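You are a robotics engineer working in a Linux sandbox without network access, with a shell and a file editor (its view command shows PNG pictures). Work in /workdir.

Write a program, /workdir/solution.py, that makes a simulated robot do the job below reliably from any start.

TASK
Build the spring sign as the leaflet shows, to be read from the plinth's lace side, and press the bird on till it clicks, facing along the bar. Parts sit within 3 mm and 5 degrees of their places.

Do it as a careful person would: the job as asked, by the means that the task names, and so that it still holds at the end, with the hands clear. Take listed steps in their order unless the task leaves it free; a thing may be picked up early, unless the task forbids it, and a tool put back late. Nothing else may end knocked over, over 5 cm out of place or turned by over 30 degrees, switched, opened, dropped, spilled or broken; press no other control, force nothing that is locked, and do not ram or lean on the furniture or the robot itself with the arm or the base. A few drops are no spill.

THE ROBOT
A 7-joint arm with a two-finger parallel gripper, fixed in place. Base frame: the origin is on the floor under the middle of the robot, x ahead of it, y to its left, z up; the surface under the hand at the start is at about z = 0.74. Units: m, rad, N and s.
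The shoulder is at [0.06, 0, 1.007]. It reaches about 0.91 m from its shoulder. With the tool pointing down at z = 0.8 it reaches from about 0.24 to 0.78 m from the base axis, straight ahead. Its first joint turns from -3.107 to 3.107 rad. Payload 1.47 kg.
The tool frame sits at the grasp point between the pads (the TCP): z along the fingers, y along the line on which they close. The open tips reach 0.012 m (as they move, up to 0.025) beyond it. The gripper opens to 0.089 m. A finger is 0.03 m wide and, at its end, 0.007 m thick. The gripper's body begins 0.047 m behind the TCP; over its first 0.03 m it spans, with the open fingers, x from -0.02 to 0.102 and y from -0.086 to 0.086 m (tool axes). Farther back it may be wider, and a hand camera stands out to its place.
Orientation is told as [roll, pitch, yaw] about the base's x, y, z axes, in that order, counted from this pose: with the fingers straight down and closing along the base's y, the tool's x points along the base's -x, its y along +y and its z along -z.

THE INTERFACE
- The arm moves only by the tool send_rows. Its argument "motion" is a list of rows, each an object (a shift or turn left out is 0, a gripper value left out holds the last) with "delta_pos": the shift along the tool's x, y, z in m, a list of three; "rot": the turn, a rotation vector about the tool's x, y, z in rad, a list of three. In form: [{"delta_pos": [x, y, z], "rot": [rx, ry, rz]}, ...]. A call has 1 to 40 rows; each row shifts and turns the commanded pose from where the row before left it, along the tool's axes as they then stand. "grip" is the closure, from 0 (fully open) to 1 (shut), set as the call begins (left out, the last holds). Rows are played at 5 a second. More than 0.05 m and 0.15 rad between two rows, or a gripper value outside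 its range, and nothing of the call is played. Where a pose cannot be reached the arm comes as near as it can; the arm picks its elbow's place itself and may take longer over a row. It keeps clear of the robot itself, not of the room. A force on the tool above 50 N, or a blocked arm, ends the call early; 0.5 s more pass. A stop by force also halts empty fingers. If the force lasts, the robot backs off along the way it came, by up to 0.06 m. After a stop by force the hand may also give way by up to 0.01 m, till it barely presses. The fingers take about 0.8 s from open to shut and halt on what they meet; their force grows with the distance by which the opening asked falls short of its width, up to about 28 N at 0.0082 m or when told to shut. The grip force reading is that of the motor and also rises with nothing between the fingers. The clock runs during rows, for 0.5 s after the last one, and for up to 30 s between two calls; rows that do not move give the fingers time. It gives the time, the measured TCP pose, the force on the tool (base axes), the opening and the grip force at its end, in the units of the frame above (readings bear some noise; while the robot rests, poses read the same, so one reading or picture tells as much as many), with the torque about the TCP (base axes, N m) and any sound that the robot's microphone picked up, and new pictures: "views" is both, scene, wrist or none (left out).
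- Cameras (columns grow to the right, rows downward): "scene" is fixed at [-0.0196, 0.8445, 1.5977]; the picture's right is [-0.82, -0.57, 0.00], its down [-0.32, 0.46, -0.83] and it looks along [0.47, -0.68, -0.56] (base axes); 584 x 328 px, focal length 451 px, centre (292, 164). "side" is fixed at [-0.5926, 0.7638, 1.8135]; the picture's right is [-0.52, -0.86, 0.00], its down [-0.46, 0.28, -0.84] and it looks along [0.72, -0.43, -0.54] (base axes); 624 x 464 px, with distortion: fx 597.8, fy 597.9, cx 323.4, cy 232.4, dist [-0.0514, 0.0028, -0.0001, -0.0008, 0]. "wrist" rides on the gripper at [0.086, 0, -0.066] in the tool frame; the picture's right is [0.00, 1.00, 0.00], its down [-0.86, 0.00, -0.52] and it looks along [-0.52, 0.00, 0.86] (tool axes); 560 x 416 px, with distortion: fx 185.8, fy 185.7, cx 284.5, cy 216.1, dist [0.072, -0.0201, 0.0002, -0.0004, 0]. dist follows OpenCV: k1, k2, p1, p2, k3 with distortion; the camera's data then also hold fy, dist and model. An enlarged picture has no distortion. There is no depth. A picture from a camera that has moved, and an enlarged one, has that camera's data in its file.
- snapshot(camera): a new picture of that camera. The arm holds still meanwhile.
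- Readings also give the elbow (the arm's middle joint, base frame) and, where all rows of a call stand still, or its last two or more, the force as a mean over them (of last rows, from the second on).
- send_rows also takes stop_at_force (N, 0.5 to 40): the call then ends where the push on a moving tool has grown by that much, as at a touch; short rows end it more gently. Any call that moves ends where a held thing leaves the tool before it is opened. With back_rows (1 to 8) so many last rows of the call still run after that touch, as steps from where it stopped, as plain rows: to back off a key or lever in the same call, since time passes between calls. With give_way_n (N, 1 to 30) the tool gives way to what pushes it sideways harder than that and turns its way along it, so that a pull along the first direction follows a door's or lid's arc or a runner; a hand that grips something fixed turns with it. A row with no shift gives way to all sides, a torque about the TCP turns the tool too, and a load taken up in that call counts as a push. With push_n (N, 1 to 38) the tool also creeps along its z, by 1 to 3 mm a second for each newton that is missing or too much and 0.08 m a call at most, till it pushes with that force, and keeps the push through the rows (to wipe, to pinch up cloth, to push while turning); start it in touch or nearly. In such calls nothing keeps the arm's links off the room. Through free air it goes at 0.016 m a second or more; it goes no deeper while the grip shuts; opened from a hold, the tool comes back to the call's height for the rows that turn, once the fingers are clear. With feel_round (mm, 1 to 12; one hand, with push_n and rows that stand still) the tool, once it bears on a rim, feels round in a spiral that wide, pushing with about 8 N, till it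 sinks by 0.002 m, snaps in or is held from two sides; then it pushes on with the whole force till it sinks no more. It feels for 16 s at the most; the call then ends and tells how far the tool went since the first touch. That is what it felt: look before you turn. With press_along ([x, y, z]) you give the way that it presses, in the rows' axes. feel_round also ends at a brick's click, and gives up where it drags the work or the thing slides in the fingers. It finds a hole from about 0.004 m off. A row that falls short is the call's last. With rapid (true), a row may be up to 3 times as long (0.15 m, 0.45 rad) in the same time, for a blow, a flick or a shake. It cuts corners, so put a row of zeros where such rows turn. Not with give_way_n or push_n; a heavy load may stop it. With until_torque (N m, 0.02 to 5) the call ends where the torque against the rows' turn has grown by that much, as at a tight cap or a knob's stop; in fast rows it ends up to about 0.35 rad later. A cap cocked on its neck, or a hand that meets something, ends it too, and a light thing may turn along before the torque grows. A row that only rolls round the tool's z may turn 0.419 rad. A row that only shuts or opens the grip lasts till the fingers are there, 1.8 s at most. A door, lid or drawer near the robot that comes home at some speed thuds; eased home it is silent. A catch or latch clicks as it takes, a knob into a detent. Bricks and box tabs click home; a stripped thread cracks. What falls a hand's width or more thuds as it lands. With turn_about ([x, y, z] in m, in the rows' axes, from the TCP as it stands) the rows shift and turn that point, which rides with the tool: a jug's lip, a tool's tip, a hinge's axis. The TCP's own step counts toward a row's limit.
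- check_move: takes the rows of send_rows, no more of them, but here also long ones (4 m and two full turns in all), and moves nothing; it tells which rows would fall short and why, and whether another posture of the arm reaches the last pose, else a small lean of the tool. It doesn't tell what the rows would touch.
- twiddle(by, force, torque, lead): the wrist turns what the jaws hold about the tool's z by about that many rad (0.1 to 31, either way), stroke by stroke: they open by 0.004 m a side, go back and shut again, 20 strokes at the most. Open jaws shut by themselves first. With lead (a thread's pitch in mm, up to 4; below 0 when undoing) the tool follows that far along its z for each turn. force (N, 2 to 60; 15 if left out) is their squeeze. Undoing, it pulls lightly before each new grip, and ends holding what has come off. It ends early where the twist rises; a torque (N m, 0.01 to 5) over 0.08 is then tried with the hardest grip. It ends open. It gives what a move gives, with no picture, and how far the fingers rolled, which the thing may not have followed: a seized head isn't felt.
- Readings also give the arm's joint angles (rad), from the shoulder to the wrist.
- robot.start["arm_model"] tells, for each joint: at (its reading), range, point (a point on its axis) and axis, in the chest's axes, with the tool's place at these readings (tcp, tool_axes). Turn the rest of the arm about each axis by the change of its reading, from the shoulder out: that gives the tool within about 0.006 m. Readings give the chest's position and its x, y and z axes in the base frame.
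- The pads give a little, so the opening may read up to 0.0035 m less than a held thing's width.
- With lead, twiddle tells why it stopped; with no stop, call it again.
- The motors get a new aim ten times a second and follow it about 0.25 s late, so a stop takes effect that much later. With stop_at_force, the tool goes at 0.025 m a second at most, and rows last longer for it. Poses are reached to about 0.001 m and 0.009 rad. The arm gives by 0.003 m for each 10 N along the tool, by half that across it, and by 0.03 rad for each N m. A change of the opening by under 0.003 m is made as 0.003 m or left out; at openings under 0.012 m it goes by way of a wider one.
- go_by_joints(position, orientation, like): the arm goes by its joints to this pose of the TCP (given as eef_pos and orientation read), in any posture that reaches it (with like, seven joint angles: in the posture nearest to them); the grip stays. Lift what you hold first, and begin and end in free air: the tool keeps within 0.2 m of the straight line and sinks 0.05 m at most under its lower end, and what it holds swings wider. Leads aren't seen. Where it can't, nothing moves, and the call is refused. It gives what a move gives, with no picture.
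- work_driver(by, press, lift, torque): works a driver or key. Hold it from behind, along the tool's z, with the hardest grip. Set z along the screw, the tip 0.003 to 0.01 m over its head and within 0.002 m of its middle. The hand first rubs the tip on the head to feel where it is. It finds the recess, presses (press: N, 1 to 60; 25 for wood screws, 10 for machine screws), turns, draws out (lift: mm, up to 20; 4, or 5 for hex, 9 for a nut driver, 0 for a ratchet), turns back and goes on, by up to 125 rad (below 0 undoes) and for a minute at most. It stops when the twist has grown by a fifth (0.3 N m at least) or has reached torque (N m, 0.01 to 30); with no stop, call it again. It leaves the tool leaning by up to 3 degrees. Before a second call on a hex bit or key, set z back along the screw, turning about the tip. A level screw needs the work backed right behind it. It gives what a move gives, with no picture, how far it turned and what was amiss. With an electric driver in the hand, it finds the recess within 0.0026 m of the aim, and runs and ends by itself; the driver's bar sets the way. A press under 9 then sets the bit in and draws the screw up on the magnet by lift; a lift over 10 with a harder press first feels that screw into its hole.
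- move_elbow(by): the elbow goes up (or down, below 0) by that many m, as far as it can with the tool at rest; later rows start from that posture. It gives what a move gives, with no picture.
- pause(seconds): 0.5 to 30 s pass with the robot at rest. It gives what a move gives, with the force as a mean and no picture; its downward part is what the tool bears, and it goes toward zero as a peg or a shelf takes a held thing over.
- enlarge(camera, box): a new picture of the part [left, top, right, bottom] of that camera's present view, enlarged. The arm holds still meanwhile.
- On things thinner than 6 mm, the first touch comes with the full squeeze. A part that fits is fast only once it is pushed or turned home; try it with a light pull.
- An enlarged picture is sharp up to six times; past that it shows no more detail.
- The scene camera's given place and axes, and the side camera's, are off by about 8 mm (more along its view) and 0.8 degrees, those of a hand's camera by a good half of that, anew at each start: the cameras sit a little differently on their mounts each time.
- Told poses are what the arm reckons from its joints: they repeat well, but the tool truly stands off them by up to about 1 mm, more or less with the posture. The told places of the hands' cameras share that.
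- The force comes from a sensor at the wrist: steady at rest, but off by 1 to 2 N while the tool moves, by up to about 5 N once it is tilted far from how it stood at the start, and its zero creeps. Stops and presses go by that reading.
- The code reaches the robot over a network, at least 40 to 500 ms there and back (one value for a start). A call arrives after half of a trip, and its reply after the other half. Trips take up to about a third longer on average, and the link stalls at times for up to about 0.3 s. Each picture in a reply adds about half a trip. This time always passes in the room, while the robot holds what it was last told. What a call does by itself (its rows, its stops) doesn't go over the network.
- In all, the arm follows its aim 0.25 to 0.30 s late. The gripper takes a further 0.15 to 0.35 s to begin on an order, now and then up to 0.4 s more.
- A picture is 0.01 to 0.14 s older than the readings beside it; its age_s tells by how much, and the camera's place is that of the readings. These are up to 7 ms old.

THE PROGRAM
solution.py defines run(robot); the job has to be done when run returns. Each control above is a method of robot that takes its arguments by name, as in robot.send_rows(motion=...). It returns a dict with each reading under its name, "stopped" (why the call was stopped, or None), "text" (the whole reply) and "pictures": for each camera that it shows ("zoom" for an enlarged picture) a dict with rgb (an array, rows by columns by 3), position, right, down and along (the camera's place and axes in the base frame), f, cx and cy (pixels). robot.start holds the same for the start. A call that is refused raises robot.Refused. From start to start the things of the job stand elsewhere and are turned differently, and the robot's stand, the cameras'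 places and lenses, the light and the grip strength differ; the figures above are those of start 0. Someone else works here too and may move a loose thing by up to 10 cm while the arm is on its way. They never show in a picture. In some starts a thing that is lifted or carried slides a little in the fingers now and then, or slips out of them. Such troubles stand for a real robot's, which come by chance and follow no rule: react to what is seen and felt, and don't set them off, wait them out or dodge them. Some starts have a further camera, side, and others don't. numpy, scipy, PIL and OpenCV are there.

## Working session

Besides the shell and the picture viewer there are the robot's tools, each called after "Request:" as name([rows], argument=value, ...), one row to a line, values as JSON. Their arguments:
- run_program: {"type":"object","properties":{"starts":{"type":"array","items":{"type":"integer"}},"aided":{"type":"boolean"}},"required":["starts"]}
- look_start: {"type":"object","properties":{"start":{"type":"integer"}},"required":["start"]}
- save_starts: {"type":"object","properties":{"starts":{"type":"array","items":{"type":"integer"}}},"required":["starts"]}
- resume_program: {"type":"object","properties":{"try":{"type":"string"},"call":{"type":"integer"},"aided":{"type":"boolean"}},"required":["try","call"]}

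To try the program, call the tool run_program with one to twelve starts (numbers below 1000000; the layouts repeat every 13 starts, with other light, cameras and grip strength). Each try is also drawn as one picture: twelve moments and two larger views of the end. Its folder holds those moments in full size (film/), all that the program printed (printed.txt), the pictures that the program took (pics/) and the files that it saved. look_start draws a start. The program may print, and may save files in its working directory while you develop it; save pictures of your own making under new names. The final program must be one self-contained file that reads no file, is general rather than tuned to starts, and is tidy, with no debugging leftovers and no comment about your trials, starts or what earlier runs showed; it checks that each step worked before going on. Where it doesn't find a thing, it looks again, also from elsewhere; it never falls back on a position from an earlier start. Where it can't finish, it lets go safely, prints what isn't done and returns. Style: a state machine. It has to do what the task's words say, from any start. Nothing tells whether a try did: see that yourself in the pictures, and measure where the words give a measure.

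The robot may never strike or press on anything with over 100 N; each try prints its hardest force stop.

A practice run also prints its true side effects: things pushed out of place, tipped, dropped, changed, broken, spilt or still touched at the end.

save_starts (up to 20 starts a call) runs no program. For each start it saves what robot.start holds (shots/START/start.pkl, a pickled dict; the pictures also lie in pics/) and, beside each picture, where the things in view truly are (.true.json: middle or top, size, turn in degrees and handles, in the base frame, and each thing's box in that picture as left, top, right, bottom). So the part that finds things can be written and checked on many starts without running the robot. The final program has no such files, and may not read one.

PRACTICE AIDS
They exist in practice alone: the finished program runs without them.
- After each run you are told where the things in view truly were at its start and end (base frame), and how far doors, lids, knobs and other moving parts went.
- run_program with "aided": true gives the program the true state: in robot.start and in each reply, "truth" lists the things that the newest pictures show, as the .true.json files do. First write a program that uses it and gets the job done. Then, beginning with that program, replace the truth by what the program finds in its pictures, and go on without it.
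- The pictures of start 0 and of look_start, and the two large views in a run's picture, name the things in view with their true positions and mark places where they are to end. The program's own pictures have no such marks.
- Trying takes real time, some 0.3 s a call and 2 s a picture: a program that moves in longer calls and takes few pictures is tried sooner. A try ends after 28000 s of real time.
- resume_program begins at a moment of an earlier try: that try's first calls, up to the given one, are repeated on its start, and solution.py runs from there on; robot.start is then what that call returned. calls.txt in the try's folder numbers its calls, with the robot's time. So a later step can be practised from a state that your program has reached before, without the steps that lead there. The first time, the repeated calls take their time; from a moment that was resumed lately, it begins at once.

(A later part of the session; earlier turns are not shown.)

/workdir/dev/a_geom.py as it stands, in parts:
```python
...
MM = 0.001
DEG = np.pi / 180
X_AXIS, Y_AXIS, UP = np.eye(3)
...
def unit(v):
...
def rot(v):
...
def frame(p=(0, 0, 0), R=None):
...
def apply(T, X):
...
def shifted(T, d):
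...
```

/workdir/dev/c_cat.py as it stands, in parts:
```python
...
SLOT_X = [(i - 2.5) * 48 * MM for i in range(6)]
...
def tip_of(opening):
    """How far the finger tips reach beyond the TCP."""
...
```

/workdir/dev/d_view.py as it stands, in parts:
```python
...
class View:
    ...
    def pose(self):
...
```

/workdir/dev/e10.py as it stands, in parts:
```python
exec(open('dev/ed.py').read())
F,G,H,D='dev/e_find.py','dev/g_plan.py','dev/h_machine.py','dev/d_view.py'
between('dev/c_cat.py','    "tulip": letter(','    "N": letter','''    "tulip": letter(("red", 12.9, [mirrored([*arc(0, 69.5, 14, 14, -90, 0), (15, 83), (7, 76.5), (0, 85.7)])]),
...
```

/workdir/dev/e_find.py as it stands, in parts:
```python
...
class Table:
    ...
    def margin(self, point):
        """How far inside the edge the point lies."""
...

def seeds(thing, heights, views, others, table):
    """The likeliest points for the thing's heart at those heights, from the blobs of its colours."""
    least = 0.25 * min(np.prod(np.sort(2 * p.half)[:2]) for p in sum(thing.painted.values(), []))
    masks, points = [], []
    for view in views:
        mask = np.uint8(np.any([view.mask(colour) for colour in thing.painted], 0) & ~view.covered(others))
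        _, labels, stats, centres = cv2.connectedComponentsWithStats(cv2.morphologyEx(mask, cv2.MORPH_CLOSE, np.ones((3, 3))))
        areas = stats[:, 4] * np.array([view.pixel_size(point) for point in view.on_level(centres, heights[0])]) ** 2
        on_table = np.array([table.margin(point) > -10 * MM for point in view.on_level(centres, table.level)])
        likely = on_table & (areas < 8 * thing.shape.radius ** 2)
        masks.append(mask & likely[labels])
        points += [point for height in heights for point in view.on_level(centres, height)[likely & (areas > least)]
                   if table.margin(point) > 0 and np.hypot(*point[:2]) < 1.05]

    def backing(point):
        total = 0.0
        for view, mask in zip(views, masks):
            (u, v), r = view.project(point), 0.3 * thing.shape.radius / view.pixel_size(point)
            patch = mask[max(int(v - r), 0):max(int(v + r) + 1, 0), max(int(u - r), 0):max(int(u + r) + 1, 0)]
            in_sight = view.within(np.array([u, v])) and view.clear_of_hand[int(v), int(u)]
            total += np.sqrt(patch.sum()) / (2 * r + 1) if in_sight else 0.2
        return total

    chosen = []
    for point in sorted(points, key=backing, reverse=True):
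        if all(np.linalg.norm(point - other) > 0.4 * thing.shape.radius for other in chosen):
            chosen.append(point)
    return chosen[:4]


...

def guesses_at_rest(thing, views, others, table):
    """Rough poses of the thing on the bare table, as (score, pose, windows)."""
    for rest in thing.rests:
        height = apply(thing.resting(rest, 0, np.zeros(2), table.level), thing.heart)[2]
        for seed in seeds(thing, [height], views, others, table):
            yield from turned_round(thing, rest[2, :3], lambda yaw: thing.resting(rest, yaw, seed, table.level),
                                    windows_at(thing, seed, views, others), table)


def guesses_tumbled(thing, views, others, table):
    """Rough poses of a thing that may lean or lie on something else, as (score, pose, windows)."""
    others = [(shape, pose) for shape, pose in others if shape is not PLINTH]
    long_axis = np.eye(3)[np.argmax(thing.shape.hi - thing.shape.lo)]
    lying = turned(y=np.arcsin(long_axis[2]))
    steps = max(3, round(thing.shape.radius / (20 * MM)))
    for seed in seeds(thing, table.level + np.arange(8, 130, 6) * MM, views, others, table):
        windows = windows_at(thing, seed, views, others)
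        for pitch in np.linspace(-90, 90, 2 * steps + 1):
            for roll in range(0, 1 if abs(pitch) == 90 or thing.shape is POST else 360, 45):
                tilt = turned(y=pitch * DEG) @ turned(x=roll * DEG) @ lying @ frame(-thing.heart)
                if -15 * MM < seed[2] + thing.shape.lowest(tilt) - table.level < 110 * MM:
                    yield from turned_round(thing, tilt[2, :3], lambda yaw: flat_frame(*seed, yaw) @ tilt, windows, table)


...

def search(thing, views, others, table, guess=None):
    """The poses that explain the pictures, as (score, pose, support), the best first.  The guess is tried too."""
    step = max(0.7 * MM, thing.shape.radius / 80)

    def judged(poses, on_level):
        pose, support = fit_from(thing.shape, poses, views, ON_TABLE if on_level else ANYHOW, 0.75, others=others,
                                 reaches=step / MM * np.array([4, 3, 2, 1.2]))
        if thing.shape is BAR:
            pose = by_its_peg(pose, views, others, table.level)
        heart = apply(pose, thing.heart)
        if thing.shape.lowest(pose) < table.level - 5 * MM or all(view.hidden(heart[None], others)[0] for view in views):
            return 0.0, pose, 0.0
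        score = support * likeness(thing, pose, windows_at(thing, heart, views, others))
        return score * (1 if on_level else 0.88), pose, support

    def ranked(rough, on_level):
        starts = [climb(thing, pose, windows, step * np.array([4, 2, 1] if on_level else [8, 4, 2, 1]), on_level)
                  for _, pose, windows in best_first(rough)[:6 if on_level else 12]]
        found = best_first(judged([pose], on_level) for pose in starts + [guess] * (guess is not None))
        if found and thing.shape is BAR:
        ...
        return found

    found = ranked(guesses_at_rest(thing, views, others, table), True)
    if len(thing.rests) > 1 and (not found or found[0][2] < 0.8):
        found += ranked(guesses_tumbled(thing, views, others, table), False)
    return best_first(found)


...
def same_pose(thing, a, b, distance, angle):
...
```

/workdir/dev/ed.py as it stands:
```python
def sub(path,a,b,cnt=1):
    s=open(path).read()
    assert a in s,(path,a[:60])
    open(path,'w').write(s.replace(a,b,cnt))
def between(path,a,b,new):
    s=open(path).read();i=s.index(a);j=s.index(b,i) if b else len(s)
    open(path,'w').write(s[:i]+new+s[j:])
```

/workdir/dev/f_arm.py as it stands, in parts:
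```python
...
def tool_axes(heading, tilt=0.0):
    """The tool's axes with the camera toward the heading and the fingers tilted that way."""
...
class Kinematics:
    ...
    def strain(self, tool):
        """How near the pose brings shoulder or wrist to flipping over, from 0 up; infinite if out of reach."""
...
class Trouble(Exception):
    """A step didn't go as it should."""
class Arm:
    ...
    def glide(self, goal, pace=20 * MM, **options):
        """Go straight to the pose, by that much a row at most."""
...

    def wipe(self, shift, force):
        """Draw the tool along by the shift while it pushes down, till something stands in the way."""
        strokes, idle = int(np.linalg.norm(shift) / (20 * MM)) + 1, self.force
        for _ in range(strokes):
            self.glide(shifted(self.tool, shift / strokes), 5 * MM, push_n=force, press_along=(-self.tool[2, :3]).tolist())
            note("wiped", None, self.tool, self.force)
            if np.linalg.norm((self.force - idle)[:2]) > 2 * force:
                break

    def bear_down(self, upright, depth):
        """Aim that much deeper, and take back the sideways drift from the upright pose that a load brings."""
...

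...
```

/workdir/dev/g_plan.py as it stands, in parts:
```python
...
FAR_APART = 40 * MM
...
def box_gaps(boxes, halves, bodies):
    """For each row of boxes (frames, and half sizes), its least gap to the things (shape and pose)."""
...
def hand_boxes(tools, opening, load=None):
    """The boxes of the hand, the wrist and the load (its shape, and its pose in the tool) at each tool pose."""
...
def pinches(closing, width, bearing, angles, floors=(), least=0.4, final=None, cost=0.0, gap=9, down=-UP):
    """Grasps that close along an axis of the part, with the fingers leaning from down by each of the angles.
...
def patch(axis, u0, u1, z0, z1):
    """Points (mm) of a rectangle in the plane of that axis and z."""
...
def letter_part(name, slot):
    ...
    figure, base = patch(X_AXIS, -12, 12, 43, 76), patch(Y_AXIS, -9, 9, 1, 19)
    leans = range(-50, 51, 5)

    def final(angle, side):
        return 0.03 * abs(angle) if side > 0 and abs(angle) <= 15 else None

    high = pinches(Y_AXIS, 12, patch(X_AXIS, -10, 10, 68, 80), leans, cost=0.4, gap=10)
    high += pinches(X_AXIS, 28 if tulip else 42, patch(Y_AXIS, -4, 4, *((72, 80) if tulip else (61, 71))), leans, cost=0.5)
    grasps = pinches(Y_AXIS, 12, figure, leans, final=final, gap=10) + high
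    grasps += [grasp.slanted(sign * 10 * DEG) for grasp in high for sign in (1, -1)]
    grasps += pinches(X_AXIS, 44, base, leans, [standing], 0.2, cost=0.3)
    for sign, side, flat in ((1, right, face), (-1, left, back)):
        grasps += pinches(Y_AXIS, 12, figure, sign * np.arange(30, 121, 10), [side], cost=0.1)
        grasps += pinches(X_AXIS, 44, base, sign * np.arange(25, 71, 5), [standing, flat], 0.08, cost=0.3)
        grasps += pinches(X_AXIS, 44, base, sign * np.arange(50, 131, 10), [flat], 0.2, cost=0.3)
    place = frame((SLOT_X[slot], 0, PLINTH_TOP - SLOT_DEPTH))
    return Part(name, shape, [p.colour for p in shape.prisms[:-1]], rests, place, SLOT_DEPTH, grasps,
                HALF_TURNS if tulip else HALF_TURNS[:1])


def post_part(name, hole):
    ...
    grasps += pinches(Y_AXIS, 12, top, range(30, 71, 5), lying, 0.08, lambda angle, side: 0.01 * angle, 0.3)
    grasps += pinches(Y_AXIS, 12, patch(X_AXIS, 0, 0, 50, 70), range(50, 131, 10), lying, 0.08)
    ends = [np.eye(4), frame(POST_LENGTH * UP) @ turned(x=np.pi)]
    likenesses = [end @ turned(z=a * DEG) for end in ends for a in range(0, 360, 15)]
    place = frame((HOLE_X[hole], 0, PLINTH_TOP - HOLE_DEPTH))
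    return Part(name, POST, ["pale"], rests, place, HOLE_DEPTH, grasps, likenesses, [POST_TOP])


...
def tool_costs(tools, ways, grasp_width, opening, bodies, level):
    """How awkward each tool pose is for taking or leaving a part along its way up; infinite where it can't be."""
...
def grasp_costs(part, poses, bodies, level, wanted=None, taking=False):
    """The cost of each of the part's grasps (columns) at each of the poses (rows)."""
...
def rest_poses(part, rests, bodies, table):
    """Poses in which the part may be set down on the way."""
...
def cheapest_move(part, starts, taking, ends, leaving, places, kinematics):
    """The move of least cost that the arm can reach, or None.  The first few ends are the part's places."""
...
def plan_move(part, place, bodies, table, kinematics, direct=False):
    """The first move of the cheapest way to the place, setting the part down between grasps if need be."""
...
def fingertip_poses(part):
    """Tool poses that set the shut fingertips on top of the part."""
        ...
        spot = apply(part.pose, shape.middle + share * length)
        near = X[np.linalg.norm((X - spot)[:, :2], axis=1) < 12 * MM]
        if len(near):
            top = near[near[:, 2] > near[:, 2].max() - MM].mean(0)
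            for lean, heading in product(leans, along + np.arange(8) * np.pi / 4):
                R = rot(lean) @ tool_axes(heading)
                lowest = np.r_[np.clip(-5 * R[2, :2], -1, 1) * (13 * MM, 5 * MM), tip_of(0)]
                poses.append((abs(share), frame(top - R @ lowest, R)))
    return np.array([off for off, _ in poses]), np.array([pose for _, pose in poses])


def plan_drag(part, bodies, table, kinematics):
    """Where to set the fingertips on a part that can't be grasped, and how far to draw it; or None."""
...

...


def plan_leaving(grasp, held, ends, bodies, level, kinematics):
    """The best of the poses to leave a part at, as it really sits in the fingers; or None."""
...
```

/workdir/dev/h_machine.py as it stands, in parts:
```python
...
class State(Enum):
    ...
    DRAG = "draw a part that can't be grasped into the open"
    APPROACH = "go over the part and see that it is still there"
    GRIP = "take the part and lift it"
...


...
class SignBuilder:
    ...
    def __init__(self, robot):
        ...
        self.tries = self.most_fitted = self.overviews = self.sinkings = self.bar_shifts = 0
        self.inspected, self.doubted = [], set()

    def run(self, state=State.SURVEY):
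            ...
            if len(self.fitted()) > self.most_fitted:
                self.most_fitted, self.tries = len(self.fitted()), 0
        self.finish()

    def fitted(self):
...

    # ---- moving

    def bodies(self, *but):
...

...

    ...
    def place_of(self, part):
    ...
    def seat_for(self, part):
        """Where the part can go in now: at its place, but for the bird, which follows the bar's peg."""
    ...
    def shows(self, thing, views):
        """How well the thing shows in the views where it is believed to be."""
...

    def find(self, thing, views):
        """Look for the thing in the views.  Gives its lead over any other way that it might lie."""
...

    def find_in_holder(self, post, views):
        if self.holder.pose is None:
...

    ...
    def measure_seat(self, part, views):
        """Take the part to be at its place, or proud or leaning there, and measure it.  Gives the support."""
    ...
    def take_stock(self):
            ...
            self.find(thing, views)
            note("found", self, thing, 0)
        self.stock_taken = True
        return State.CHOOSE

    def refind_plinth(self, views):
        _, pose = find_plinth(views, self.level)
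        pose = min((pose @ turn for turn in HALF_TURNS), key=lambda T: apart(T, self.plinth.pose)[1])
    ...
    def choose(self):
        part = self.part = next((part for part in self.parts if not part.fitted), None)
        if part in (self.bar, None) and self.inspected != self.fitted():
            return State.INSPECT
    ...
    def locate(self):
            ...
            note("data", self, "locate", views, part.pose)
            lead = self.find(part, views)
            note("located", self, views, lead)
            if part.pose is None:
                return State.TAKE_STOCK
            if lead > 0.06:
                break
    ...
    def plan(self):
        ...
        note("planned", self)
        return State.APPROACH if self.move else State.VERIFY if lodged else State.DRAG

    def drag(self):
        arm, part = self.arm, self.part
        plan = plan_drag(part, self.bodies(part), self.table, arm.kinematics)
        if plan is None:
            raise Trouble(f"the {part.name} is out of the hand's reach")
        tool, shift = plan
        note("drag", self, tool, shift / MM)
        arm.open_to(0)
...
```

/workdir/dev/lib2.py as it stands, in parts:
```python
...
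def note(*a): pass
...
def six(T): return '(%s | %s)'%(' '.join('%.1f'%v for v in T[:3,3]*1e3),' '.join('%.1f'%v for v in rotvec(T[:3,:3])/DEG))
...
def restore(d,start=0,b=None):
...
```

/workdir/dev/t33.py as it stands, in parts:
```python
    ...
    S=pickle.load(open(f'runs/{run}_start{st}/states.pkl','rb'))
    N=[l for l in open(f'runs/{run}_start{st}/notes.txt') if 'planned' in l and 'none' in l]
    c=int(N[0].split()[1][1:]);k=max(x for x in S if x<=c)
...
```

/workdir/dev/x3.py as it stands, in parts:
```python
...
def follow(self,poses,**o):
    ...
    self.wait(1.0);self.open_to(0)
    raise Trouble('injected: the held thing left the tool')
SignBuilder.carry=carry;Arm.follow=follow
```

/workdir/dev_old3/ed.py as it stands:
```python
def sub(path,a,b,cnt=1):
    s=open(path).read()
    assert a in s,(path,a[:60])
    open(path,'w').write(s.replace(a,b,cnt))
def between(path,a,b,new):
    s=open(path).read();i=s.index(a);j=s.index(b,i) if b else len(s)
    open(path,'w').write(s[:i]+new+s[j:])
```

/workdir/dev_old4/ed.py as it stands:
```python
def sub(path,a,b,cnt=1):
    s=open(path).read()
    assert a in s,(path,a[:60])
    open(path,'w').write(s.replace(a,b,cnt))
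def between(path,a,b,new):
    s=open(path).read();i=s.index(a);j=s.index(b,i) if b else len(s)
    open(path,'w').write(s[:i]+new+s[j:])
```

View /workdir/v/a.jpg

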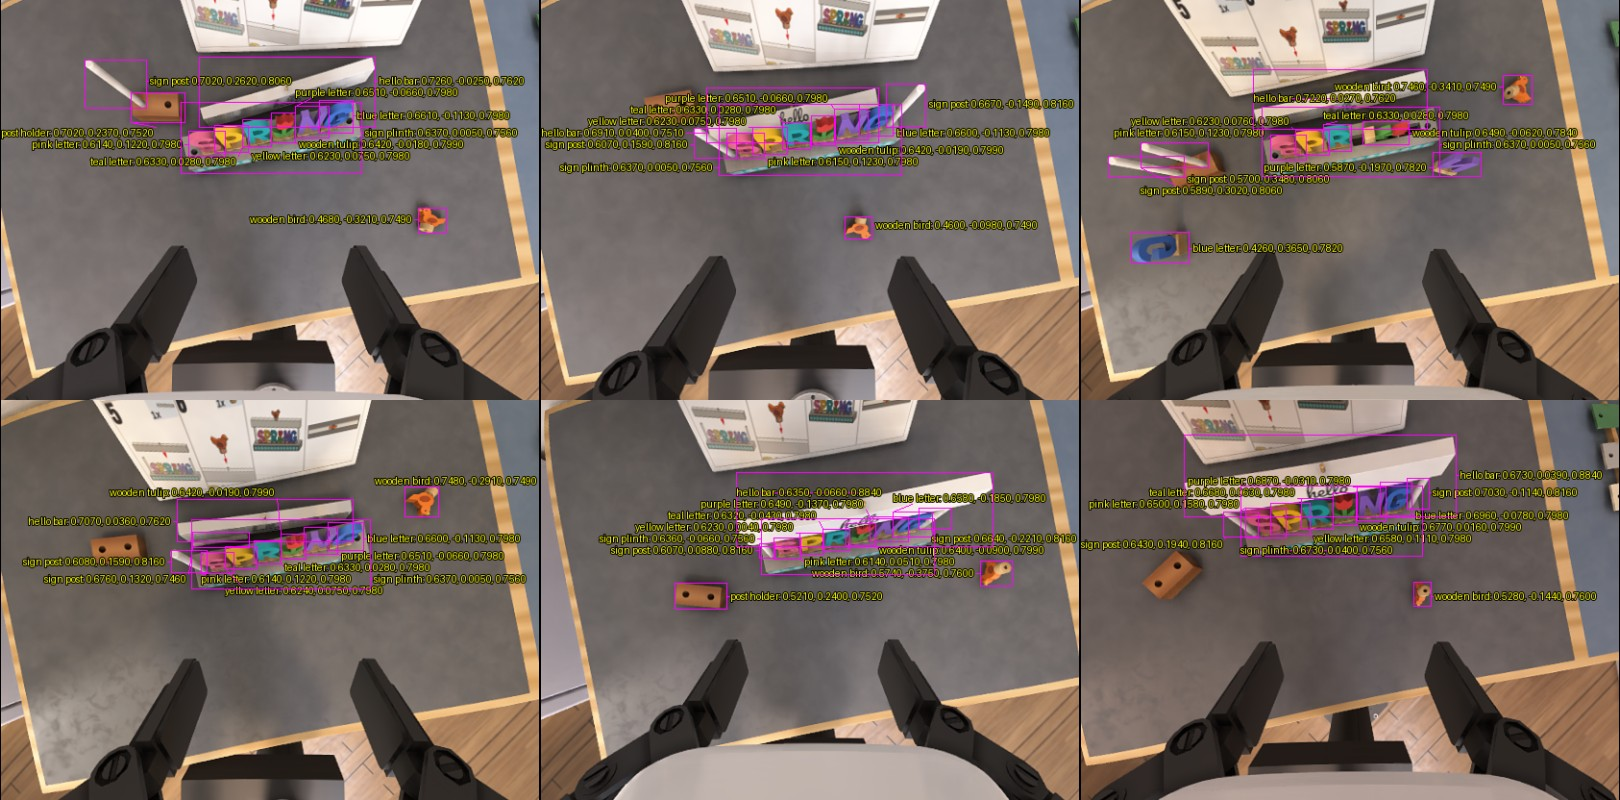

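```bash
cd /workdir && grep -H "left the tool" runs/0*/notes.txt | grep -v injected | sed 's/runs\///; s/\/notes.txt//; s/the held thing left the tool//; s/ | [^)]*)/)/g' | cut -c1-170; ./nt 028 53 'bird' 160 | grep -E 'inject|planned|located|sunk' | head -8; ./nt 028 54 'bird' 160 | grep -E 'inject|planned|located|sunk' | head -8; python3 dev/t36.py 028 52 'right post' 310
```

```text
019_start27:188 c102 trouble R: CARRY stopped in row 10:  at (613.0 -289.2 955.1) from (608.0 -350.9 855.3) w 0.0
019_start27:540 c495 trouble bird: CARRY stopped in row 20:  at (398.9 -408.5 891.6) from (540.4 -426.8 815.4) w 41.3
019_start28:433 c347 trouble bar: GRIP stopped in row 6:  at (750.0 93.9 822.2) from (620.3 -10.8 890.2) w 0.0
019_start28:488 c420 trouble bird: GRIP stopped in row 5:  at (591.1 -160.6 804.0) from (536.4 -135.9 879.4) w 36.0
019_start29:446 c383 trouble bird: CARRY stopped in row 13:  at (450.8 -169.0 812.9) from (438.9 -159.4 816.4) w 40.5
019_start29:486 c426 trouble bird: GRIP stopped in row 6:  at (372.1 -228.6 817.0) from (338.7 -290.5 878.5) w 43.6
019_start33:518 c428 trouble bar: CARRY stopped in row 6:  at (707.4 -1.1 945.5) from (729.9 -6.4 821.6) w 0.0
019_start34:203 c113 trouble P: CARRY stopped in row 4:  at (560.1 376.9 928.1) from (559.3 380.4 853.7) w 0.0
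019_start34:282 c183 trouble P: GRIP stopped in row 6:  at (558.9 380.8 854.2) from (531.7 227.6 881.4) w 0.0
019_start34:383 c301 trouble N: GRIP stopped in row 6:  at (477.2 -79.8 854.1) from (447.3 -235.4 881.2) w 0.0
021_start47:139 c40 trouble S: CARRY stopped in row 14:  at (800.0 -242.2 941.9) from (847.9 -228.5 868.1) w 0.0
021_start47:279 c117 trouble P: GRIP stopped in row 6:  at (806.4 349.8 866.1) from (755.2 245.1 870.4) w 0.0
023_start47:141 c175 trouble P: GRIP stopped in row 5:  at (781.1 332.6 812.4) from (672.4 305.9 876.3) w 0.0
026_start40:231 c411 trouble right post: GRIP stopped in row 5:  at (440.5 22.1 808.7) from (444.9 45.3 882.5) w 0.0
028_start53:169 c117 trouble tulip: GRIP stopped in row 6:  at (568.4 365.8 854.0) from (495.9 327.5 904.2) w 0.0
601 c501 located bird: lead 0.62 (512.2 -402.4 753.1 | 92.0 42.8 36.6) #93 #94
607 c501 planned bird: w55 final False cost 8.5 tilt 0>1 end (425.8 -328.9 753.1 | 88.8 -51.3 -43.8)
617 c514 inject bird: 15 24 (435.7 -370.1 889.6 | 93.5 -153.4 0.6)
618 c517 trouble bird: CARRY injected: the held thing left the tool at (426.9 -366.6 888.1 | 84.3 -158.5 0.4) from (540.4 -425.6 812.4 | 169.2 -60.8 1.0) w 0
662 c536 located bird: lead 0.35 (553.8 -373.7 781.9 | -18.2 -172.0 -0.9) #97 #98
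666 c536 planned bird: none
700 c551 located bird: lead 0.20 (555.1 -373.7 781.8 | -18.4 -171.9 -0.8) #99 #100
701 c551 planned bird: none
1463 c728 located bird: lead 0.59 (557.6 -146.3 753.4 | 86.6 56.7 48.4) #122 #123
1467 c728 planned bird: w55 final False cost 6.1 tilt 34>65 end (543.3 -140.0 740.5 | 0 0 0)
1476 c740 inject bird: 23 28 (547.1 -121.0 875.9 | 94.4 -86.0 45.6)
1477 c743 trouble bird: CARRY injected: the held thing left the tool at (545.2 -120.3 875.4 | 90.6 -87.0 50.8) from (592.3 -161.2 819.2 | -162.7 33.7 49.3) w 0
1500 c760 located bird: lead 0.41 (486.8 -140.9 782.4 | -1.6 -172.5 1.0) #126 #127
1503 c760 planned bird: none
1527 c774 located bird: lead 0.39 (487.3 -141.2 781.9 | -1.1 -173.1 0.1) #128 #129
1529 c774 planned bird: none
[[ 0.31  0.36  0.75]
 [ 0.34  0.39  0.75]
 [ 0.25  0.44  0.75]
 [ 0.66  0.18  0.75]
 [ 0.29  0.38  0.8 ]
 [ 0.3   0.18  0.8 ]
 [ 1.01 -0.25  0.8 ]
 [ 0.41  0.3   0.8 ]]
```

View /workdir/v/a.jpg

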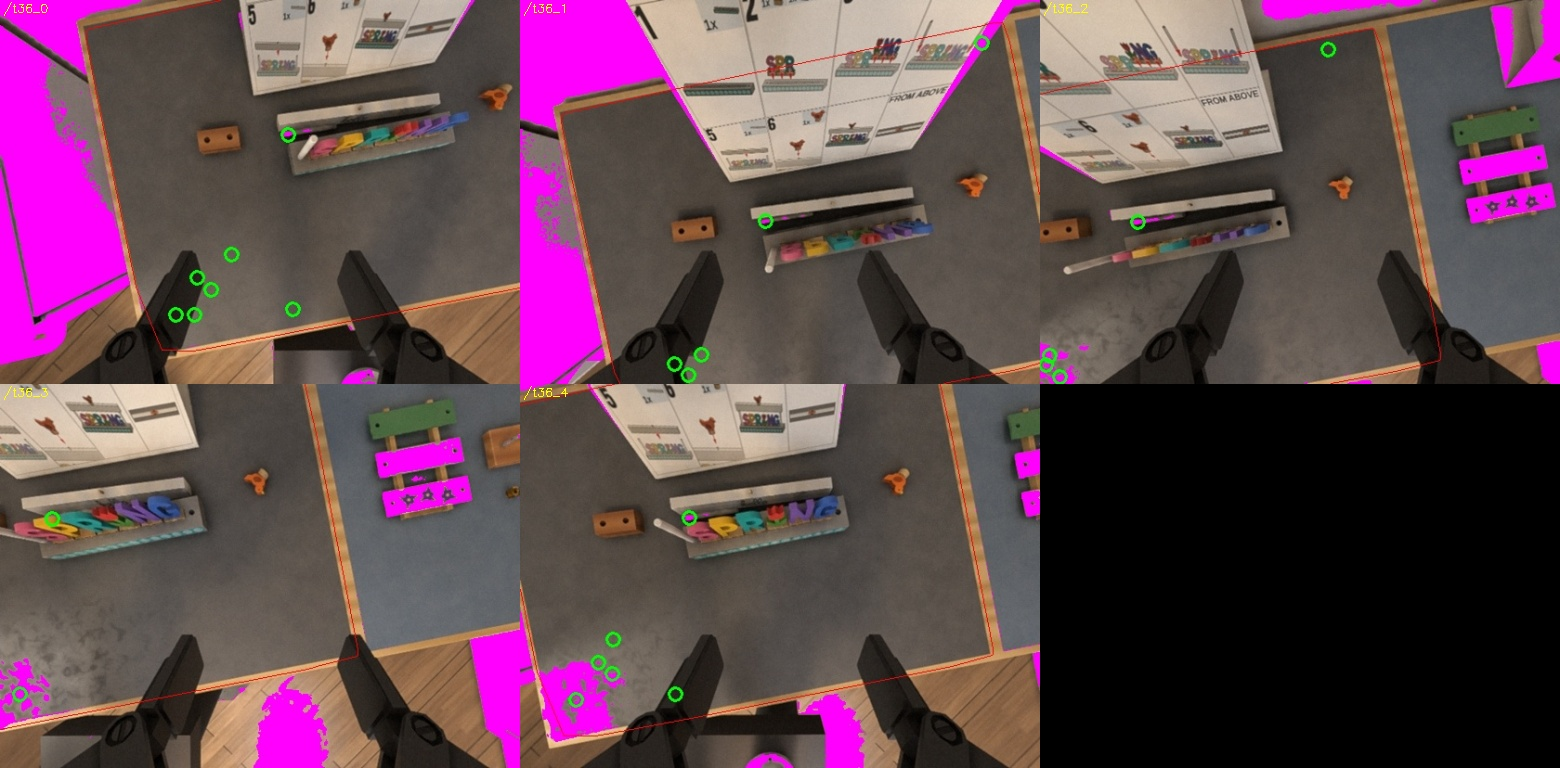

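```bash
cd /workdir && rm -rf dev_old5 && cp -r dev dev_old5 && cat > /tmp/e.py <<'E'
exec(open('dev/ed.py').read())
G='dev/g_plan.py';H='dev/h_machine.py';A='dev/f_arm.py';F='dev/e_find.py'
# --- drag
sub(G,'''        near = X[np.linalg.norm((X - spot)[:, :2], axis=1) < 12 * MM]
        if len(near):
            top = near[near[:, 2] > near[:, 2].max() - MM].mean(0)
            for lean, heading in product(leans, along + np.arange(8) * np.pi / 4):
                R = rot(lean) @ tool_axes(heading)
                lowest = np.r_[np.clip(-5 * R[2, :2], -1, 1) * (13 * MM, 5 * MM), tip_of(0)]
                poses.append((abs(share), frame(top - R @ lowest, R)))
''','''        distances = np.linalg.norm((X - spot)[:, :2], axis=1)
        near = X[distances < max(12 * MM, distances.min() + 4 * MM)]
        top = near[near[:, 2] > near[:, 2].max() - MM].mean(0)
        for lean, heading in product(leans, along + np.arange(8) * np.pi / 4):
            R = rot(lean) @ tool_axes(heading)
            lowest = np.r_[np.clip(-5 * R[2, :2], -1, 1) * (13 * MM, 5 * MM), tip_of(0)]
            poses.append((abs(share), frame(top - R @ lowest, R)))
''')
between(G,'def plan_drag','def plan_leaving','''def plan_drag(part, bodies, table, kinematics, tried):
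    """Where to set the fingertips on a part that can't be grasped, and how far to draw it; or None.

    It is drawn to where it can be grasped, or else toppled, and not along the ways that were tried before.
    """
    def gaps(shift):
        way = np.array([shifted(part.pose, s * shift) for s in np.linspace(0, 1, 9)])
        return box_gaps(way[:, None] @ part.shape.boxes, part.shape.halves, bodies)

    def price(shift, taking):
        height, width = np.ptp(apply(part.pose, part.shape.corners) @ np.c_[UP, unit(shift)], axis=0)
        return (min(taking, 9 if height > 1.5 * width else 12) + 12 * np.linalg.norm(shift) - 80 * gaps(shift)[-1]
                + sum(2 * max(unit(shift) @ unit(before), 0) ** 2 for before in tried))

    shifts = [far * MM * rot((0, 0, a * DEG)) @ X_AXIS for far in (25, 50, 90, 140) for a in range(0, 360, 15)]
    shifts = [shift for shift in shifts if gaps(shift).min() > min(gaps(shift)[0], 3 * MM) - MM
              and table.margin(apply(part.pose, part.shape.middle) + shift) > 70 * MM]
    takings = grasp_costs(part, [shifted(part.pose, shift) for shift in shifts], bodies, table.level, taking=True)
    off_middle, tools = fingertip_poses(part)
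    costs = tool_costs(tools, UP, 0, 0, bodies, table.level) + 5 * off_middle
    handy, options = np.argsort(costs)[:min(np.isfinite(costs).sum(), 60)], []
    for shift, taking in zip(shifts, takings.min(1)):
        on_the_way = [tool_costs(tools[handy] + frame(s * shift) - np.eye(4), UP, 0, 0, bodies, table.level)
                      for s in (0.25, 0.5, 0.75, 1)]
        total = price(shift, taking) + costs[handy] + np.max(on_the_way, 0) + np.abs(tools[handy, :3, 1] @ unit(shift))
        options += [(cost, tool, shift) for cost, tool in zip(total, tools[handy]) if np.isfinite(cost)]
    return next(((tool, shift) for _, tool, shift in sorted(options, key=lambda option: option[0])
                 if kinematics.strain(tool) + kinematics.strain(shifted(tool, shift)) < 0.3), None)


def plan_clearing(part, bodies, table, kinematics):
    """A move of a part that is in the way to a free spot, or None."""
    taking = grasp_costs(part, [part.pose], bodies, table.level, taking=True)
    stops = rest_poses(part, part.rests, bodies + [part.body], table)
    stops = [stop for stop in stops if stop[2, :3] @ part.pose[2, :3] > 0.9]
    leaving = grasp_costs(part, stops, bodies, table.level, np.isfinite(taking[0]))
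    return cheapest_move(part, [part.pose], taking, stops, leaving, 0, kinematics)


''')
between(A,'    def wipe','    def bear_down','''    def wipe(self, shift, force):
        """Draw the tool along by the shift while it pushes down, till it slides off or something stands in the way."""
        strokes, idle, height = int(np.linalg.norm(shift) / (20 * MM)) + 1, self.force, self.tool[2, 3]
        for _ in range(strokes):
            self.glide(shifted(self.tool, shift / strokes), 5 * MM, push_n=force, press_along=(-self.tool[2, :3]).tolist())
            note("wiped", None, self.tool, self.force)
            if np.linalg.norm((self.force - idle)[:2]) > 2 * force or self.tool[2, 3] < height - 9 * MM:
                break

''')
# --- more grasps for letters
sub(G,'''        grasps += pinches(X_AXIS, 44, base, sign * np.arange(50, 131, 10), [flat], 0.2, cost=0.3)
''','''        grasps += pinches(X_AXIS, 44, base, sign * np.arange(50, 131, 10), [flat], 0.2, cost=0.3)
        grasps += pinches(X_AXIS, 44, base, sign * np.arange(60, 181, 15), [(flat[0], flat[1] + 4)], 0.2, cost=0.9, gap=6)
        grasps += pinches(X_AXIS, breadth, brow, sign * np.arange(60, 121, 15), [flat], 0.3, cost=1.0, gap=6)
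''')
sub(G,'''    high += pinches(X_AXIS, 28 if tulip else 42, patch(Y_AXIS, -4, 4, *((72, 80) if tulip else (61, 71))), leans, cost=0.5)
''','''    high += pinches(X_AXIS, breadth, brow, leans, cost=0.5)
''')
sub(G,'''    leans = range(-50, 51, 5)

''','''    breadth, brow = (28, patch(Y_AXIS, -4, 4, 72, 80)) if tulip else (42, patch(Y_AXIS, -4, 4, 61, 71))
    leans = range(-50, 51, 5)

''')
# --- machine
sub(H,'''    APPROACH = "go over''','''    CLEAR = "choose a neighbour to take out of the way"
    APPROACH = "go over''')
sub(H,'''        self.inspected, self.doubted = [], set()
''','''        self.inspected, self.doubted, self.drags, self.dead_ends = [], set(), [], []
''')
sub(H,'''                self.most_fitted, self.tries = len(self.fitted()), 0
''','''                self.most_fitted, self.tries, self.drags, self.dead_ends = len(self.fitted()), 0, [], []
''')
sub(H,'''        return State.APPROACH if self.move else State.VERIFY if lodged else State.DRAG
''','''        if self.move or lodged:
            return State.APPROACH if self.move else State.VERIFY
        return State.CLEAR if len(self.drags) % 3 == 2 else State.DRAG

    def clear(self):
        part, self.drags = self.part, self.drags + [np.zeros(3)]
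        loose = [other for other in self.parts if other is not part and other.pose is not None and not other.fitted]
        gaps = [box_gaps(part.pose @ part.shape.boxes[None], part.shape.halves, [other.body])[0] for other in loose]
        for k in np.argsort(gaps):
            move = gaps[k] < FAR_APART and plan_clearing(loose[k], self.bodies(loose[k]), self.table, self.arm.kinematics)
            if move:
                self.part, self.move = loose[k], move
                note("planned", self)
                return State.APPROACH
        raise Trouble(f"the {part.name} is out of the hand's reach")
''')
sub(H,'''        plan = plan_drag(part, self.bodies(part), self.table, arm.kinematics)
        if plan is None:
            raise Trouble(f"the {part.name} is out of the hand's reach")
        tool, shift = plan
''','''        plan = plan_drag(part, self.bodies(part), self.table, arm.kinematics, self.drags)
        if plan is None:
            return State.CLEAR
        tool, shift = plan
        self.drags.append(shift)
''')
between(H,'    def find(self','    def find_in_holder','''    def find(self, thing, views, faint=False):
        """Look for the thing in the views.  Gives its lead over any other way that it might lie.

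        With faint, a mere trace of it counts too, unless a close look there has shown nothing.
        """
        guess = thing.pose
        if thing in self.parts:
            thing.pose = self.place_of(thing)
            if self.shows(thing, views) > 0.3 and self.measure_seat(thing, views) > 0.7 and self.shows(thing, views) > 0.45:
                return 1.0
        thing.pose = None
        if thing in self.posts and self.find_in_holder(thing, views):
            return 1.0
        found = search(thing, views, self.bodies(), self.table, guess, self.dead_ends if faint else [])
        if not found or found[0][0] < (0.02 if faint else 0.25):
            return 0.0
        best, thing.pose, _ = found[0]
        rivals = [score for score, pose, _ in found if not same_pose(thing, thing.pose, pose, 0.01, 0.5)]
        return best - max(rivals, default=0)

''')
sub(H,'''            note("found", self, thing, 0)
''','''            note("found", self, thing, 0)
        wanted = self.next_part()
        if wanted is not None and wanted.pose is None:
            self.find(wanted, views, faint=True)
            note("faint", self, wanted.pose)
''')
sub(H,'''        part = self.part = next((part for part in self.parts if not part.fitted), None)
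''','''        part = self.part = self.next_part()
''')
sub(H,'''    # ---- moving
''','''    def next_part(self):
        return next((part for part in self.parts if not part.fitted), None)

    # ---- moving
''')
sub(H,'''            lead = self.find(part, views)
            note("located", self, views, lead)
            if part.pose is None:
                return State.TAKE_STOCK
''','''            spot, lead = apply(part.pose, part.heart), self.find(part, views)
            note("located", self, views, lead)
            if part.pose is None:
                self.dead_ends.append(spot)
                return State.TAKE_STOCK
''')
sub(F,'def seeds(thing, heights, views, others, table):','def seeds(thing, heights, views, others, table, shunned):')
sub(F,'''        if all(np.linalg.norm(point - other) > 0.4 * thing.shape.radius for other in chosen):
            chosen.append(point)
    return chosen[:4]''','''        if (all(np.linalg.norm(point - other) > 0.4 * thing.shape.radius for other in chosen)
                and all(np.linalg.norm(point - spot) > 60 * MM for spot in shunned)):
            chosen.append(point)
    return chosen[:4]''')
sub(F,'def guesses_at_rest(thing, views, others, table):','def guesses_at_rest(thing, views, others, table, shunned):')
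sub(F,'def guesses_tumbled(thing, views, others, table):','def guesses_tumbled(thing, views, others, table, shunned):')
sub(F,'seeds(thing, [height], views, others, table)','seeds(thing, [height], views, others, table, shunned)')
sub(F,'* MM, views, others, table):','* MM, views, others, table, shunned):')
sub(F,'guess=None):\n    """The poses that explain the pictures, as (score, pose, support), the best first.  The guess is tried too."""',
 'guess=None, shunned=()):\n    """The poses that explain the pictures, as (score, pose, support), the best first.\n\n    The guess is tried too; the shunned spots are not.\n    """')
sub(F,'guesses_at_rest(thing, views, others, table), True','guesses_at_rest(thing, views, others, table, shunned), True')
sub(F,'guesses_tumbled(thing, views, others, table), False','guesses_tumbled(thing, views, others, table, shunned), False')
E
python3 /tmp/e.py; grep -n "def unit" -A4 dev/a_geom.py; cat > dev/t37.py <<'E'
# at the first "planned none" of a run: what would be done now
exec(open('dev/lib2.py').read())
import re
run=sys.argv[1]
for st in map(int,sys.argv[2:]):
    calls=[int(re.search(r' c(\d+) ',l)[1]) for l in open(f'runs/{run}_start{st}/notes.txt') if re.search('planned .*: none',l)]
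    S=pickle.load(open(f'runs/{run}_start{st}/states.pkl','rb'));c=calls[0];b=restore(S[c][1],st);p=b.part;t=time.time()
    m=plan_move(p,b.seat_for(p),b.bodies(p),b.table,b.arm.kinematics)
    print(st,c,p.name,six(p.pose),'move',m and (m.grasp.width,m.final,six(m.end)),'%.0fs'%(time.time()-t))
    if m is None:
        tried=[]
        for _ in range(3):
            t=time.time();d=plan_drag(p,b.bodies(p),b.table,b.arm.kinematics,tried)
            print('   drag',d and (six(d[0]),d[1]*1e3),'%.0fs'%(time.time()-t))
            if d is None: break
            tried.append(d[1])
E
python3 dev/t37.py 028 49 51 53 54; python3 dev/t37.py 021 45 47
```

```text
24:def unit(v):
25-    v = np.asarray(v, float)
26-    return v / (np.linalg.norm(v, axis=-1, keepdims=True) + 1e-12)
27-
28-
49 290 bar (953.0 423.2 750.8 | 82.8 41.7 41.7) move None 3s
   drag None 0s
51 271 tulip (640.8 -19.6 782.9 | 74.8 -61.3 78.2) move None 8s
   drag ('(649.3 -64.9 829.4 | 179.2 16.7 0.0)', array([-86.93, -23.29,   0.  ])) 8s
   drag ('(649.3 -64.9 829.4 | 172.0 -53.1 0.0)', array([-121.24,   70.  ,    0.  ])) 7s
   drag ('(649.3 -64.9 829.4 | 179.2 16.7 0.0)', array([-86.93, -23.29,   0.  ])) 8s
53 536 bird (553.8 -373.7 781.9 | -18.2 -172.0 -0.9) move None 4s
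   drag ('(545.6 -372.2 807.3 | 140.0 113.2 0.0)', array([ 6.47, 24.15,  0.  ])) 8s
   drag ('(545.6 -372.2 807.3 | 140.0 113.2 0.0)', array([ -6.47, -24.15,   0.  ])) 8s
   drag ('(545.6 -372.2 807.3 | 140.0 113.2 0.0)', array([ 6.47, 24.15,  0.  ])) 8s
54 88 S (650.2 157.8 784.3 | 56.3 69.0 -64.3) move None 10s
   drag ('(660.4 106.1 834.2 | 179.2 17.2 0.0)', array([-86.93, -23.29,   0.  ])) 8s
   drag ('(660.4 106.1 834.2 | 172.1 -52.6 0.0)', array([-86.93,  23.29,   0.  ])) 8s
   drag ('(660.4 106.1 834.2 | 158.9 84.5 0.0)', array([ -70.  , -121.24,    0.  ])) 8s
45 85 S (570.3 -52.0 762.4 | 79.4 64.4 -76.6) move None 9s
   drag ('(563.8 -83.3 805.9 | 85.4 158.4 0.0)', array([-45.  ,  77.94,   0.  ])) 3s
   drag ('(563.8 -83.3 805.9 | 85.4 158.4 0.0)', array([ 12.94, -48.3 ,   0.  ])) 4s
   drag ('(563.8 -83.3 805.9 | 51.6 -172.4 -0.0)', array([21.65, 12.5 ,  0.  ])) 3s
47 136 P (804.8 349.1 751.4 | -46.7 -101.4 95.3) move None 6s
   drag ('(772.5 322.4 782.9 | 153.6 -70.7 52.1)', array([-98.99,  98.99,   0.  ])) 2s
   drag ('(757.5 327.2 776.8 | 128.9 47.6 39.7)', array([ 6.47, 24.15,  0.  ])) 2s
   drag ('(772.5 322.4 782.9 | 153.6 -70.7 52.1)', array([-98.99,  98.99,   0.  ])) 2s
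```

```bash
cd /workdir && cat > dev/t38.py <<'E'
exec(open('dev/lib2.py').read())
run,st,c=sys.argv[1],int(sys.argv[2]),int(sys.argv[3])
S=pickle.load(open(f'runs/{run}_start{st}/states.pkl','rb'));b=restore(S[c][1],st);p=b.part
print(p.name,six(p.pose),len(p.grasps))
tk=grasp_costs(p,[p.pose],b.bodies(p),b.level,taking=True)[0]
print('finite',np.isfinite(tk).sum())
free=grasp_costs(p,[p.pose],[],b.level,taking=True)[0];print('finite without things',np.isfinite(free).sum())
rows=[]
for k in np.flatnonzero(np.isfinite(free)):
    g=p.grasps[k];T=p.pose@g.entry;bx,h=hand_boxes([T],g.opening)
    gaps={t.name:box_gaps(bx,h,[t.body])[0] for t in b.things if t is not p and t.pose is not None}
    n=min(gaps,key=gaps.get);rows.append((-gaps[n],'w%d tilt %d gap %.1f to %s cost %.1f/%.1f'%(g.width/MM,np.arccos(-T[2,2])/DEG,gaps[n]/MM,n,free[k],tk[k])))
for r in sorted(rows)[:8]: print(r[1])
E
python3 dev/t38.py 028 51 271; python3 dev/t38.py 028 54 88; python3 dev/t38.py 021 45 85
```

```text
tulip (640.8 -19.6 782.9 | 74.8 -61.3 78.2) 508
finite 0
finite without things 42
w12 tilt 3 gap -3.8 to plinth cost 0.2/inf
w12 tilt 3 gap -3.8 to plinth cost 0.2/inf
w12 tilt 6 gap -5.7 to plinth cost 0.3/inf
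w12 tilt 6 gap -5.7 to plinth cost 0.3/inf
w12 tilt 16 gap -6.1 to plinth cost 0.5/inf
w12 tilt 16 gap -6.1 to plinth cost 0.5/inf
w12 tilt 26 gap -6.2 to plinth cost 0.6/inf
w12 tilt 26 gap -6.2 to plinth cost 0.6/inf
S (650.2 157.8 784.3 | 56.3 69.0 -64.3) 508
finite 0
finite without things 64
w12 tilt 6 gap 1.0 to plinth cost 0.3/inf
w12 tilt 6 gap 1.0 to plinth cost 0.3/inf
w12 tilt 3 gap 0.9 to plinth cost 0.3/inf
w12 tilt 3 gap 0.9 to plinth cost 0.3/inf
w12 tilt 13 gap 0.2 to plinth cost 0.3/inf
w12 tilt 13 gap 0.2 to plinth cost 0.3/inf
w12 tilt 63 gap 0.0 to plinth cost 1.0/inf
w12 tilt 23 gap -0.1 to plinth cost 0.4/inf
S (570.3 -52.0 762.4 | 79.4 64.4 -76.6) 508
finite 0
finite without things 2
w12 tilt 1 gap -6.2 to bird cost 0.2/inf
w12 tilt 1 gap -6.2 to bird cost 0.2/inf
```

```bash
cd /workdir && cat > /tmp/e.py <<'E'
exec(open('dev/ed.py').read())
G='dev/g_plan.py'
between(G,'    for sign, side, flat in','    place = frame((SLOT_X','''    for sign, side, flat in ((1, right, face), (-1, left, back)):
        grasps += pinches(Y_AXIS, 12, figure, sign * np.arange(30, 121, 10), [side], cost=0.1)
        grasps += pinches(Y_AXIS, 12, figure, sign * np.arange(45, 136, 15), [(side[0], side[1] + 17)], 0.25, cost=0.7, gap=6)
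        grasps += pinches(X_AXIS, 44, base, sign * np.arange(25, 71, 5), [standing, flat], 0.08, cost=0.3)
        grasps += pinches(X_AXIS, 44, base, sign * np.arange(50, 131, 10), [flat], 0.2, cost=0.3)
        grasps += pinches(X_AXIS, 44, base, sign * np.arange(60, 181, 15), [(flat[0], flat[1] + 4)], 0.2, cost=0.9, gap=6)
        grasps += pinches(X_AXIS, breadth, brow, sign * np.arange(60, 121, 15), [flat], 0.3, cost=1.0, gap=6)
''')
sub(G,'''    grasps += pinches(Y_AXIS, 12, patch(X_AXIS, 0, 0, 50, 70), range(50, 131, 10), lying, 0.08)
''','''    grasps += pinches(Y_AXIS, 12, patch(X_AXIS, 0, 0, 50, 70), range(50, 131, 10), lying, 0.08)
    for low in (52, 78, 104):
        grasps += pinches(Y_AXIS, 12, patch(X_AXIS, 0, 0, low, low + 16), range(60, 121, 15), lying, 0.08, cost=0.8, gap=4)
''')
E
python3 /tmp/e.py; python3 dev/t37.py 028 51 54;  python3 dev/t37.py 021 45 40; python3 mkresume.py 028 49 463 PLAN "b.stock_taken=True; b.tries=0; b.inspected=b.parts[:8]; globals()['PATIENCE']=12"
```

```text
51 271 tulip (640.8 -19.6 782.9 | 74.8 -61.3 78.2) move (0.012, False, '(480.0 -74.8 762.6 | -69.3 69.3 69.3)') 9s
54 88 S (650.2 157.8 784.3 | 56.3 69.0 -64.3) move (0.012, False, '(424.8 294.1 762.5 | -110.4 29.6 110.4)') 10s
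45 85 S (570.3 -52.0 762.4 | 79.4 64.4 -76.6) move (0.012, False, '(460.0 71.8 762.5 | 69.3 69.3 -69.3)') 9s
40 359 right post (558.8 286.8 745.4 | 66.5 70.9 -66.6) move (0.012, False, '(592.0 390.0 745.5 | -110.4 29.6 110.4)') 11s
PLAN
```

Request:
resume_program(try="028_start49", call=463)

```text
start 49: the program ran to its end; ended at 1267 s after 232 calls; force stops 0; side effects: none; picture: runs/029_start49/film.png
truly, at the start (base frame, m): pink letter middle [0.651, -0.282, 0.782], turned 79.0 degrees; yellow letter middle [0.599, 0.35, 0.782], turned -151.0 degrees; teal letter middle [0.661, -0.406, 0.782], turned 21.0 degrees; wooden tulip middle [0.445, 0.112, 0.783], turned 50.0 degrees; purple letter middle [0.45, -0.256, 0.782], turned -15.0 degrees; blue letter middle [0.543, 0.208, 0.782], turned -90.0 degrees; sign post middle [0.697, 0.304, 0.806], turned -78.0 degrees; sign post middle [0.707, 0.255, 0.806], turned -78.0 degrees; hello bar middle [0.755, 0.028, 0.762], turned -79.0 degrees; wooden bird middle [0.46, -0.098, 0.749], turned -96.0 degrees; sign plinth middle [0.637, 0.005, 0.756], turned -79.0 degrees
truly, at the end (base frame, m): pink letter middle [0.615, 0.123, 0.798], turned -79.0 degrees; yellow letter middle [0.623, 0.075, 0.798], turned -79.0 degrees; teal letter middle [0.633, 0.028, 0.798], turned -79.0 degrees; wooden tulip middle [0.642, -0.019, 0.799], turned 101.0 degrees; purple letter middle [0.651, -0.066, 0.798], turned -79.0 degrees; blue letter middle [0.66, -0.113, 0.798], turned -79.0 degrees; sign post middle [0.667, -0.149, 0.816], turned 157.0 degrees; sign post middle [0.607, 0.159, 0.816], turned -5.0 degrees; hello bar middle [0.637, 0.005, 0.884], turned 101.0 degrees; wooden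 bird middle [0.637, 0.005, 0.92], turned -79.0 degrees; sign plinth middle [0.637, 0.005, 0.756], turned -79.0 degrees
The sign is built.
```

```bash
cd /workdir && ./nt 029 49 'planned|drag|located|trouble|sunk|aside' 170
```

```text
211 c464 planned bar: none
214 c464 drag bar: (704.2 43.4 786.7 | 172.9 -50.1 0) [ 35.4 -35.4   0. ]
221 c473 dragged bar: (35.7 -35.5 0.2 | 0 0 0) [-1.2  0.4  3.9] 
225 c479 located bar: lead 0.71 (705.4 0.8 749.6 | 60.9 76.5 80.0) #1 #2
227 c479 planned bar: w35 final False cost 14.7 tilt 2>0 end (475.4 68.9 750.8 | 80.9 -46.7 -46.7)
239 c498 sunk bar: off (-0.9 1.4 0.1 | 0 -0.1 0.1) F [-0.4  0.1 -0.3] touch10 
246 c507 located bar: lead 0.59 (474.1 70.2 750.8 | 81.0 -46.8 -46.9) #6 #7
247 c507 planned bar: w35 final False cost 9.1 tilt 49>40 end (537.8 300.0 911.8 | -127.3 0 127.3)
260 c525 sunk bar: off (-0.2 0.1 0.5 | 0.1 -0.2 -0.3) F [-0.6  0.4 -0.1] touch10 
267 c533 located bar: lead 0.50 (536.1 301.2 911.8 | 126.9 0.7 -127.1) #11 #12
268 c533 planned bar: w22 final False cost 4.7 tilt 39>50 end (540.0 300.0 739.8 | 0 0 60.0)
283 c550 sunk bar: off (-0.1 0 0.1 | -0.3 -0.1 0.1) F [-0.9  0.   0. ] touch11 
288 c557 located bar: lead 0.51 (540.4 300.3 739.8 | 0 0 60.1) #16 #17
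288 c557 planned bar: w22 final True cost 0 tilt 0>0 end (636.8 5.3 861.8 | 0 -0.3 -78.7)
317 c584 sunk bar: off (0.4 0.7 -0.2 | 0 -0.1 0.4) F [-0.6  0.4  0.1] touch5  
324 c595 located bird: lead 0.67 (482.4 -100.5 752.7 | 72.7 -80.4 -68.7) #23 #24
327 c595 planned bird: w55 final False cost 8.5 tilt 0>1 end (496.8 -197.5 752.7 | 96.5 -25.9 -22.1)
336 c612 sunk bird: off (-1.2 -0.6 0.1 | 0.1 -0.2 0.2) F [-0.7  0.3 -0.1] touch11 
343 c622 located bird: lead 0.62 (496.2 -196.4 752.6 | 96.5 -25.9 -22.1) #28 #29
345 c622 planned bird: w55 final False cost 4.6 tilt 58>40 end (503.3 -200.0 739.8 | 0 0 0)
357 c638 sunk bird: off (-0.5 -0.3 0 | -0.2 0.2 -0.2) F [-0.6  0.  -0.2] touch10 
361 c645 located bird: lead 0.73 (502.8 -199.9 739.8 | 0 0 1.1) #33 #34
361 c645 planned bird: w12 final True cost 0 tilt 0>0 end (638.0 5.3 898.2 | 0.1 -0.2 -78.8)
374 c661 sunk bird: off (0.7 1.6 8.1 | 0.2 -0.3 0.1) F [-0.7  0.4  0.2] touch5  
383 c670 sunk bird: off (0.6 1.3 0.4 | 0.2 -0.1 0.1) F [-0.7  0.4  0.2] touch7  
```

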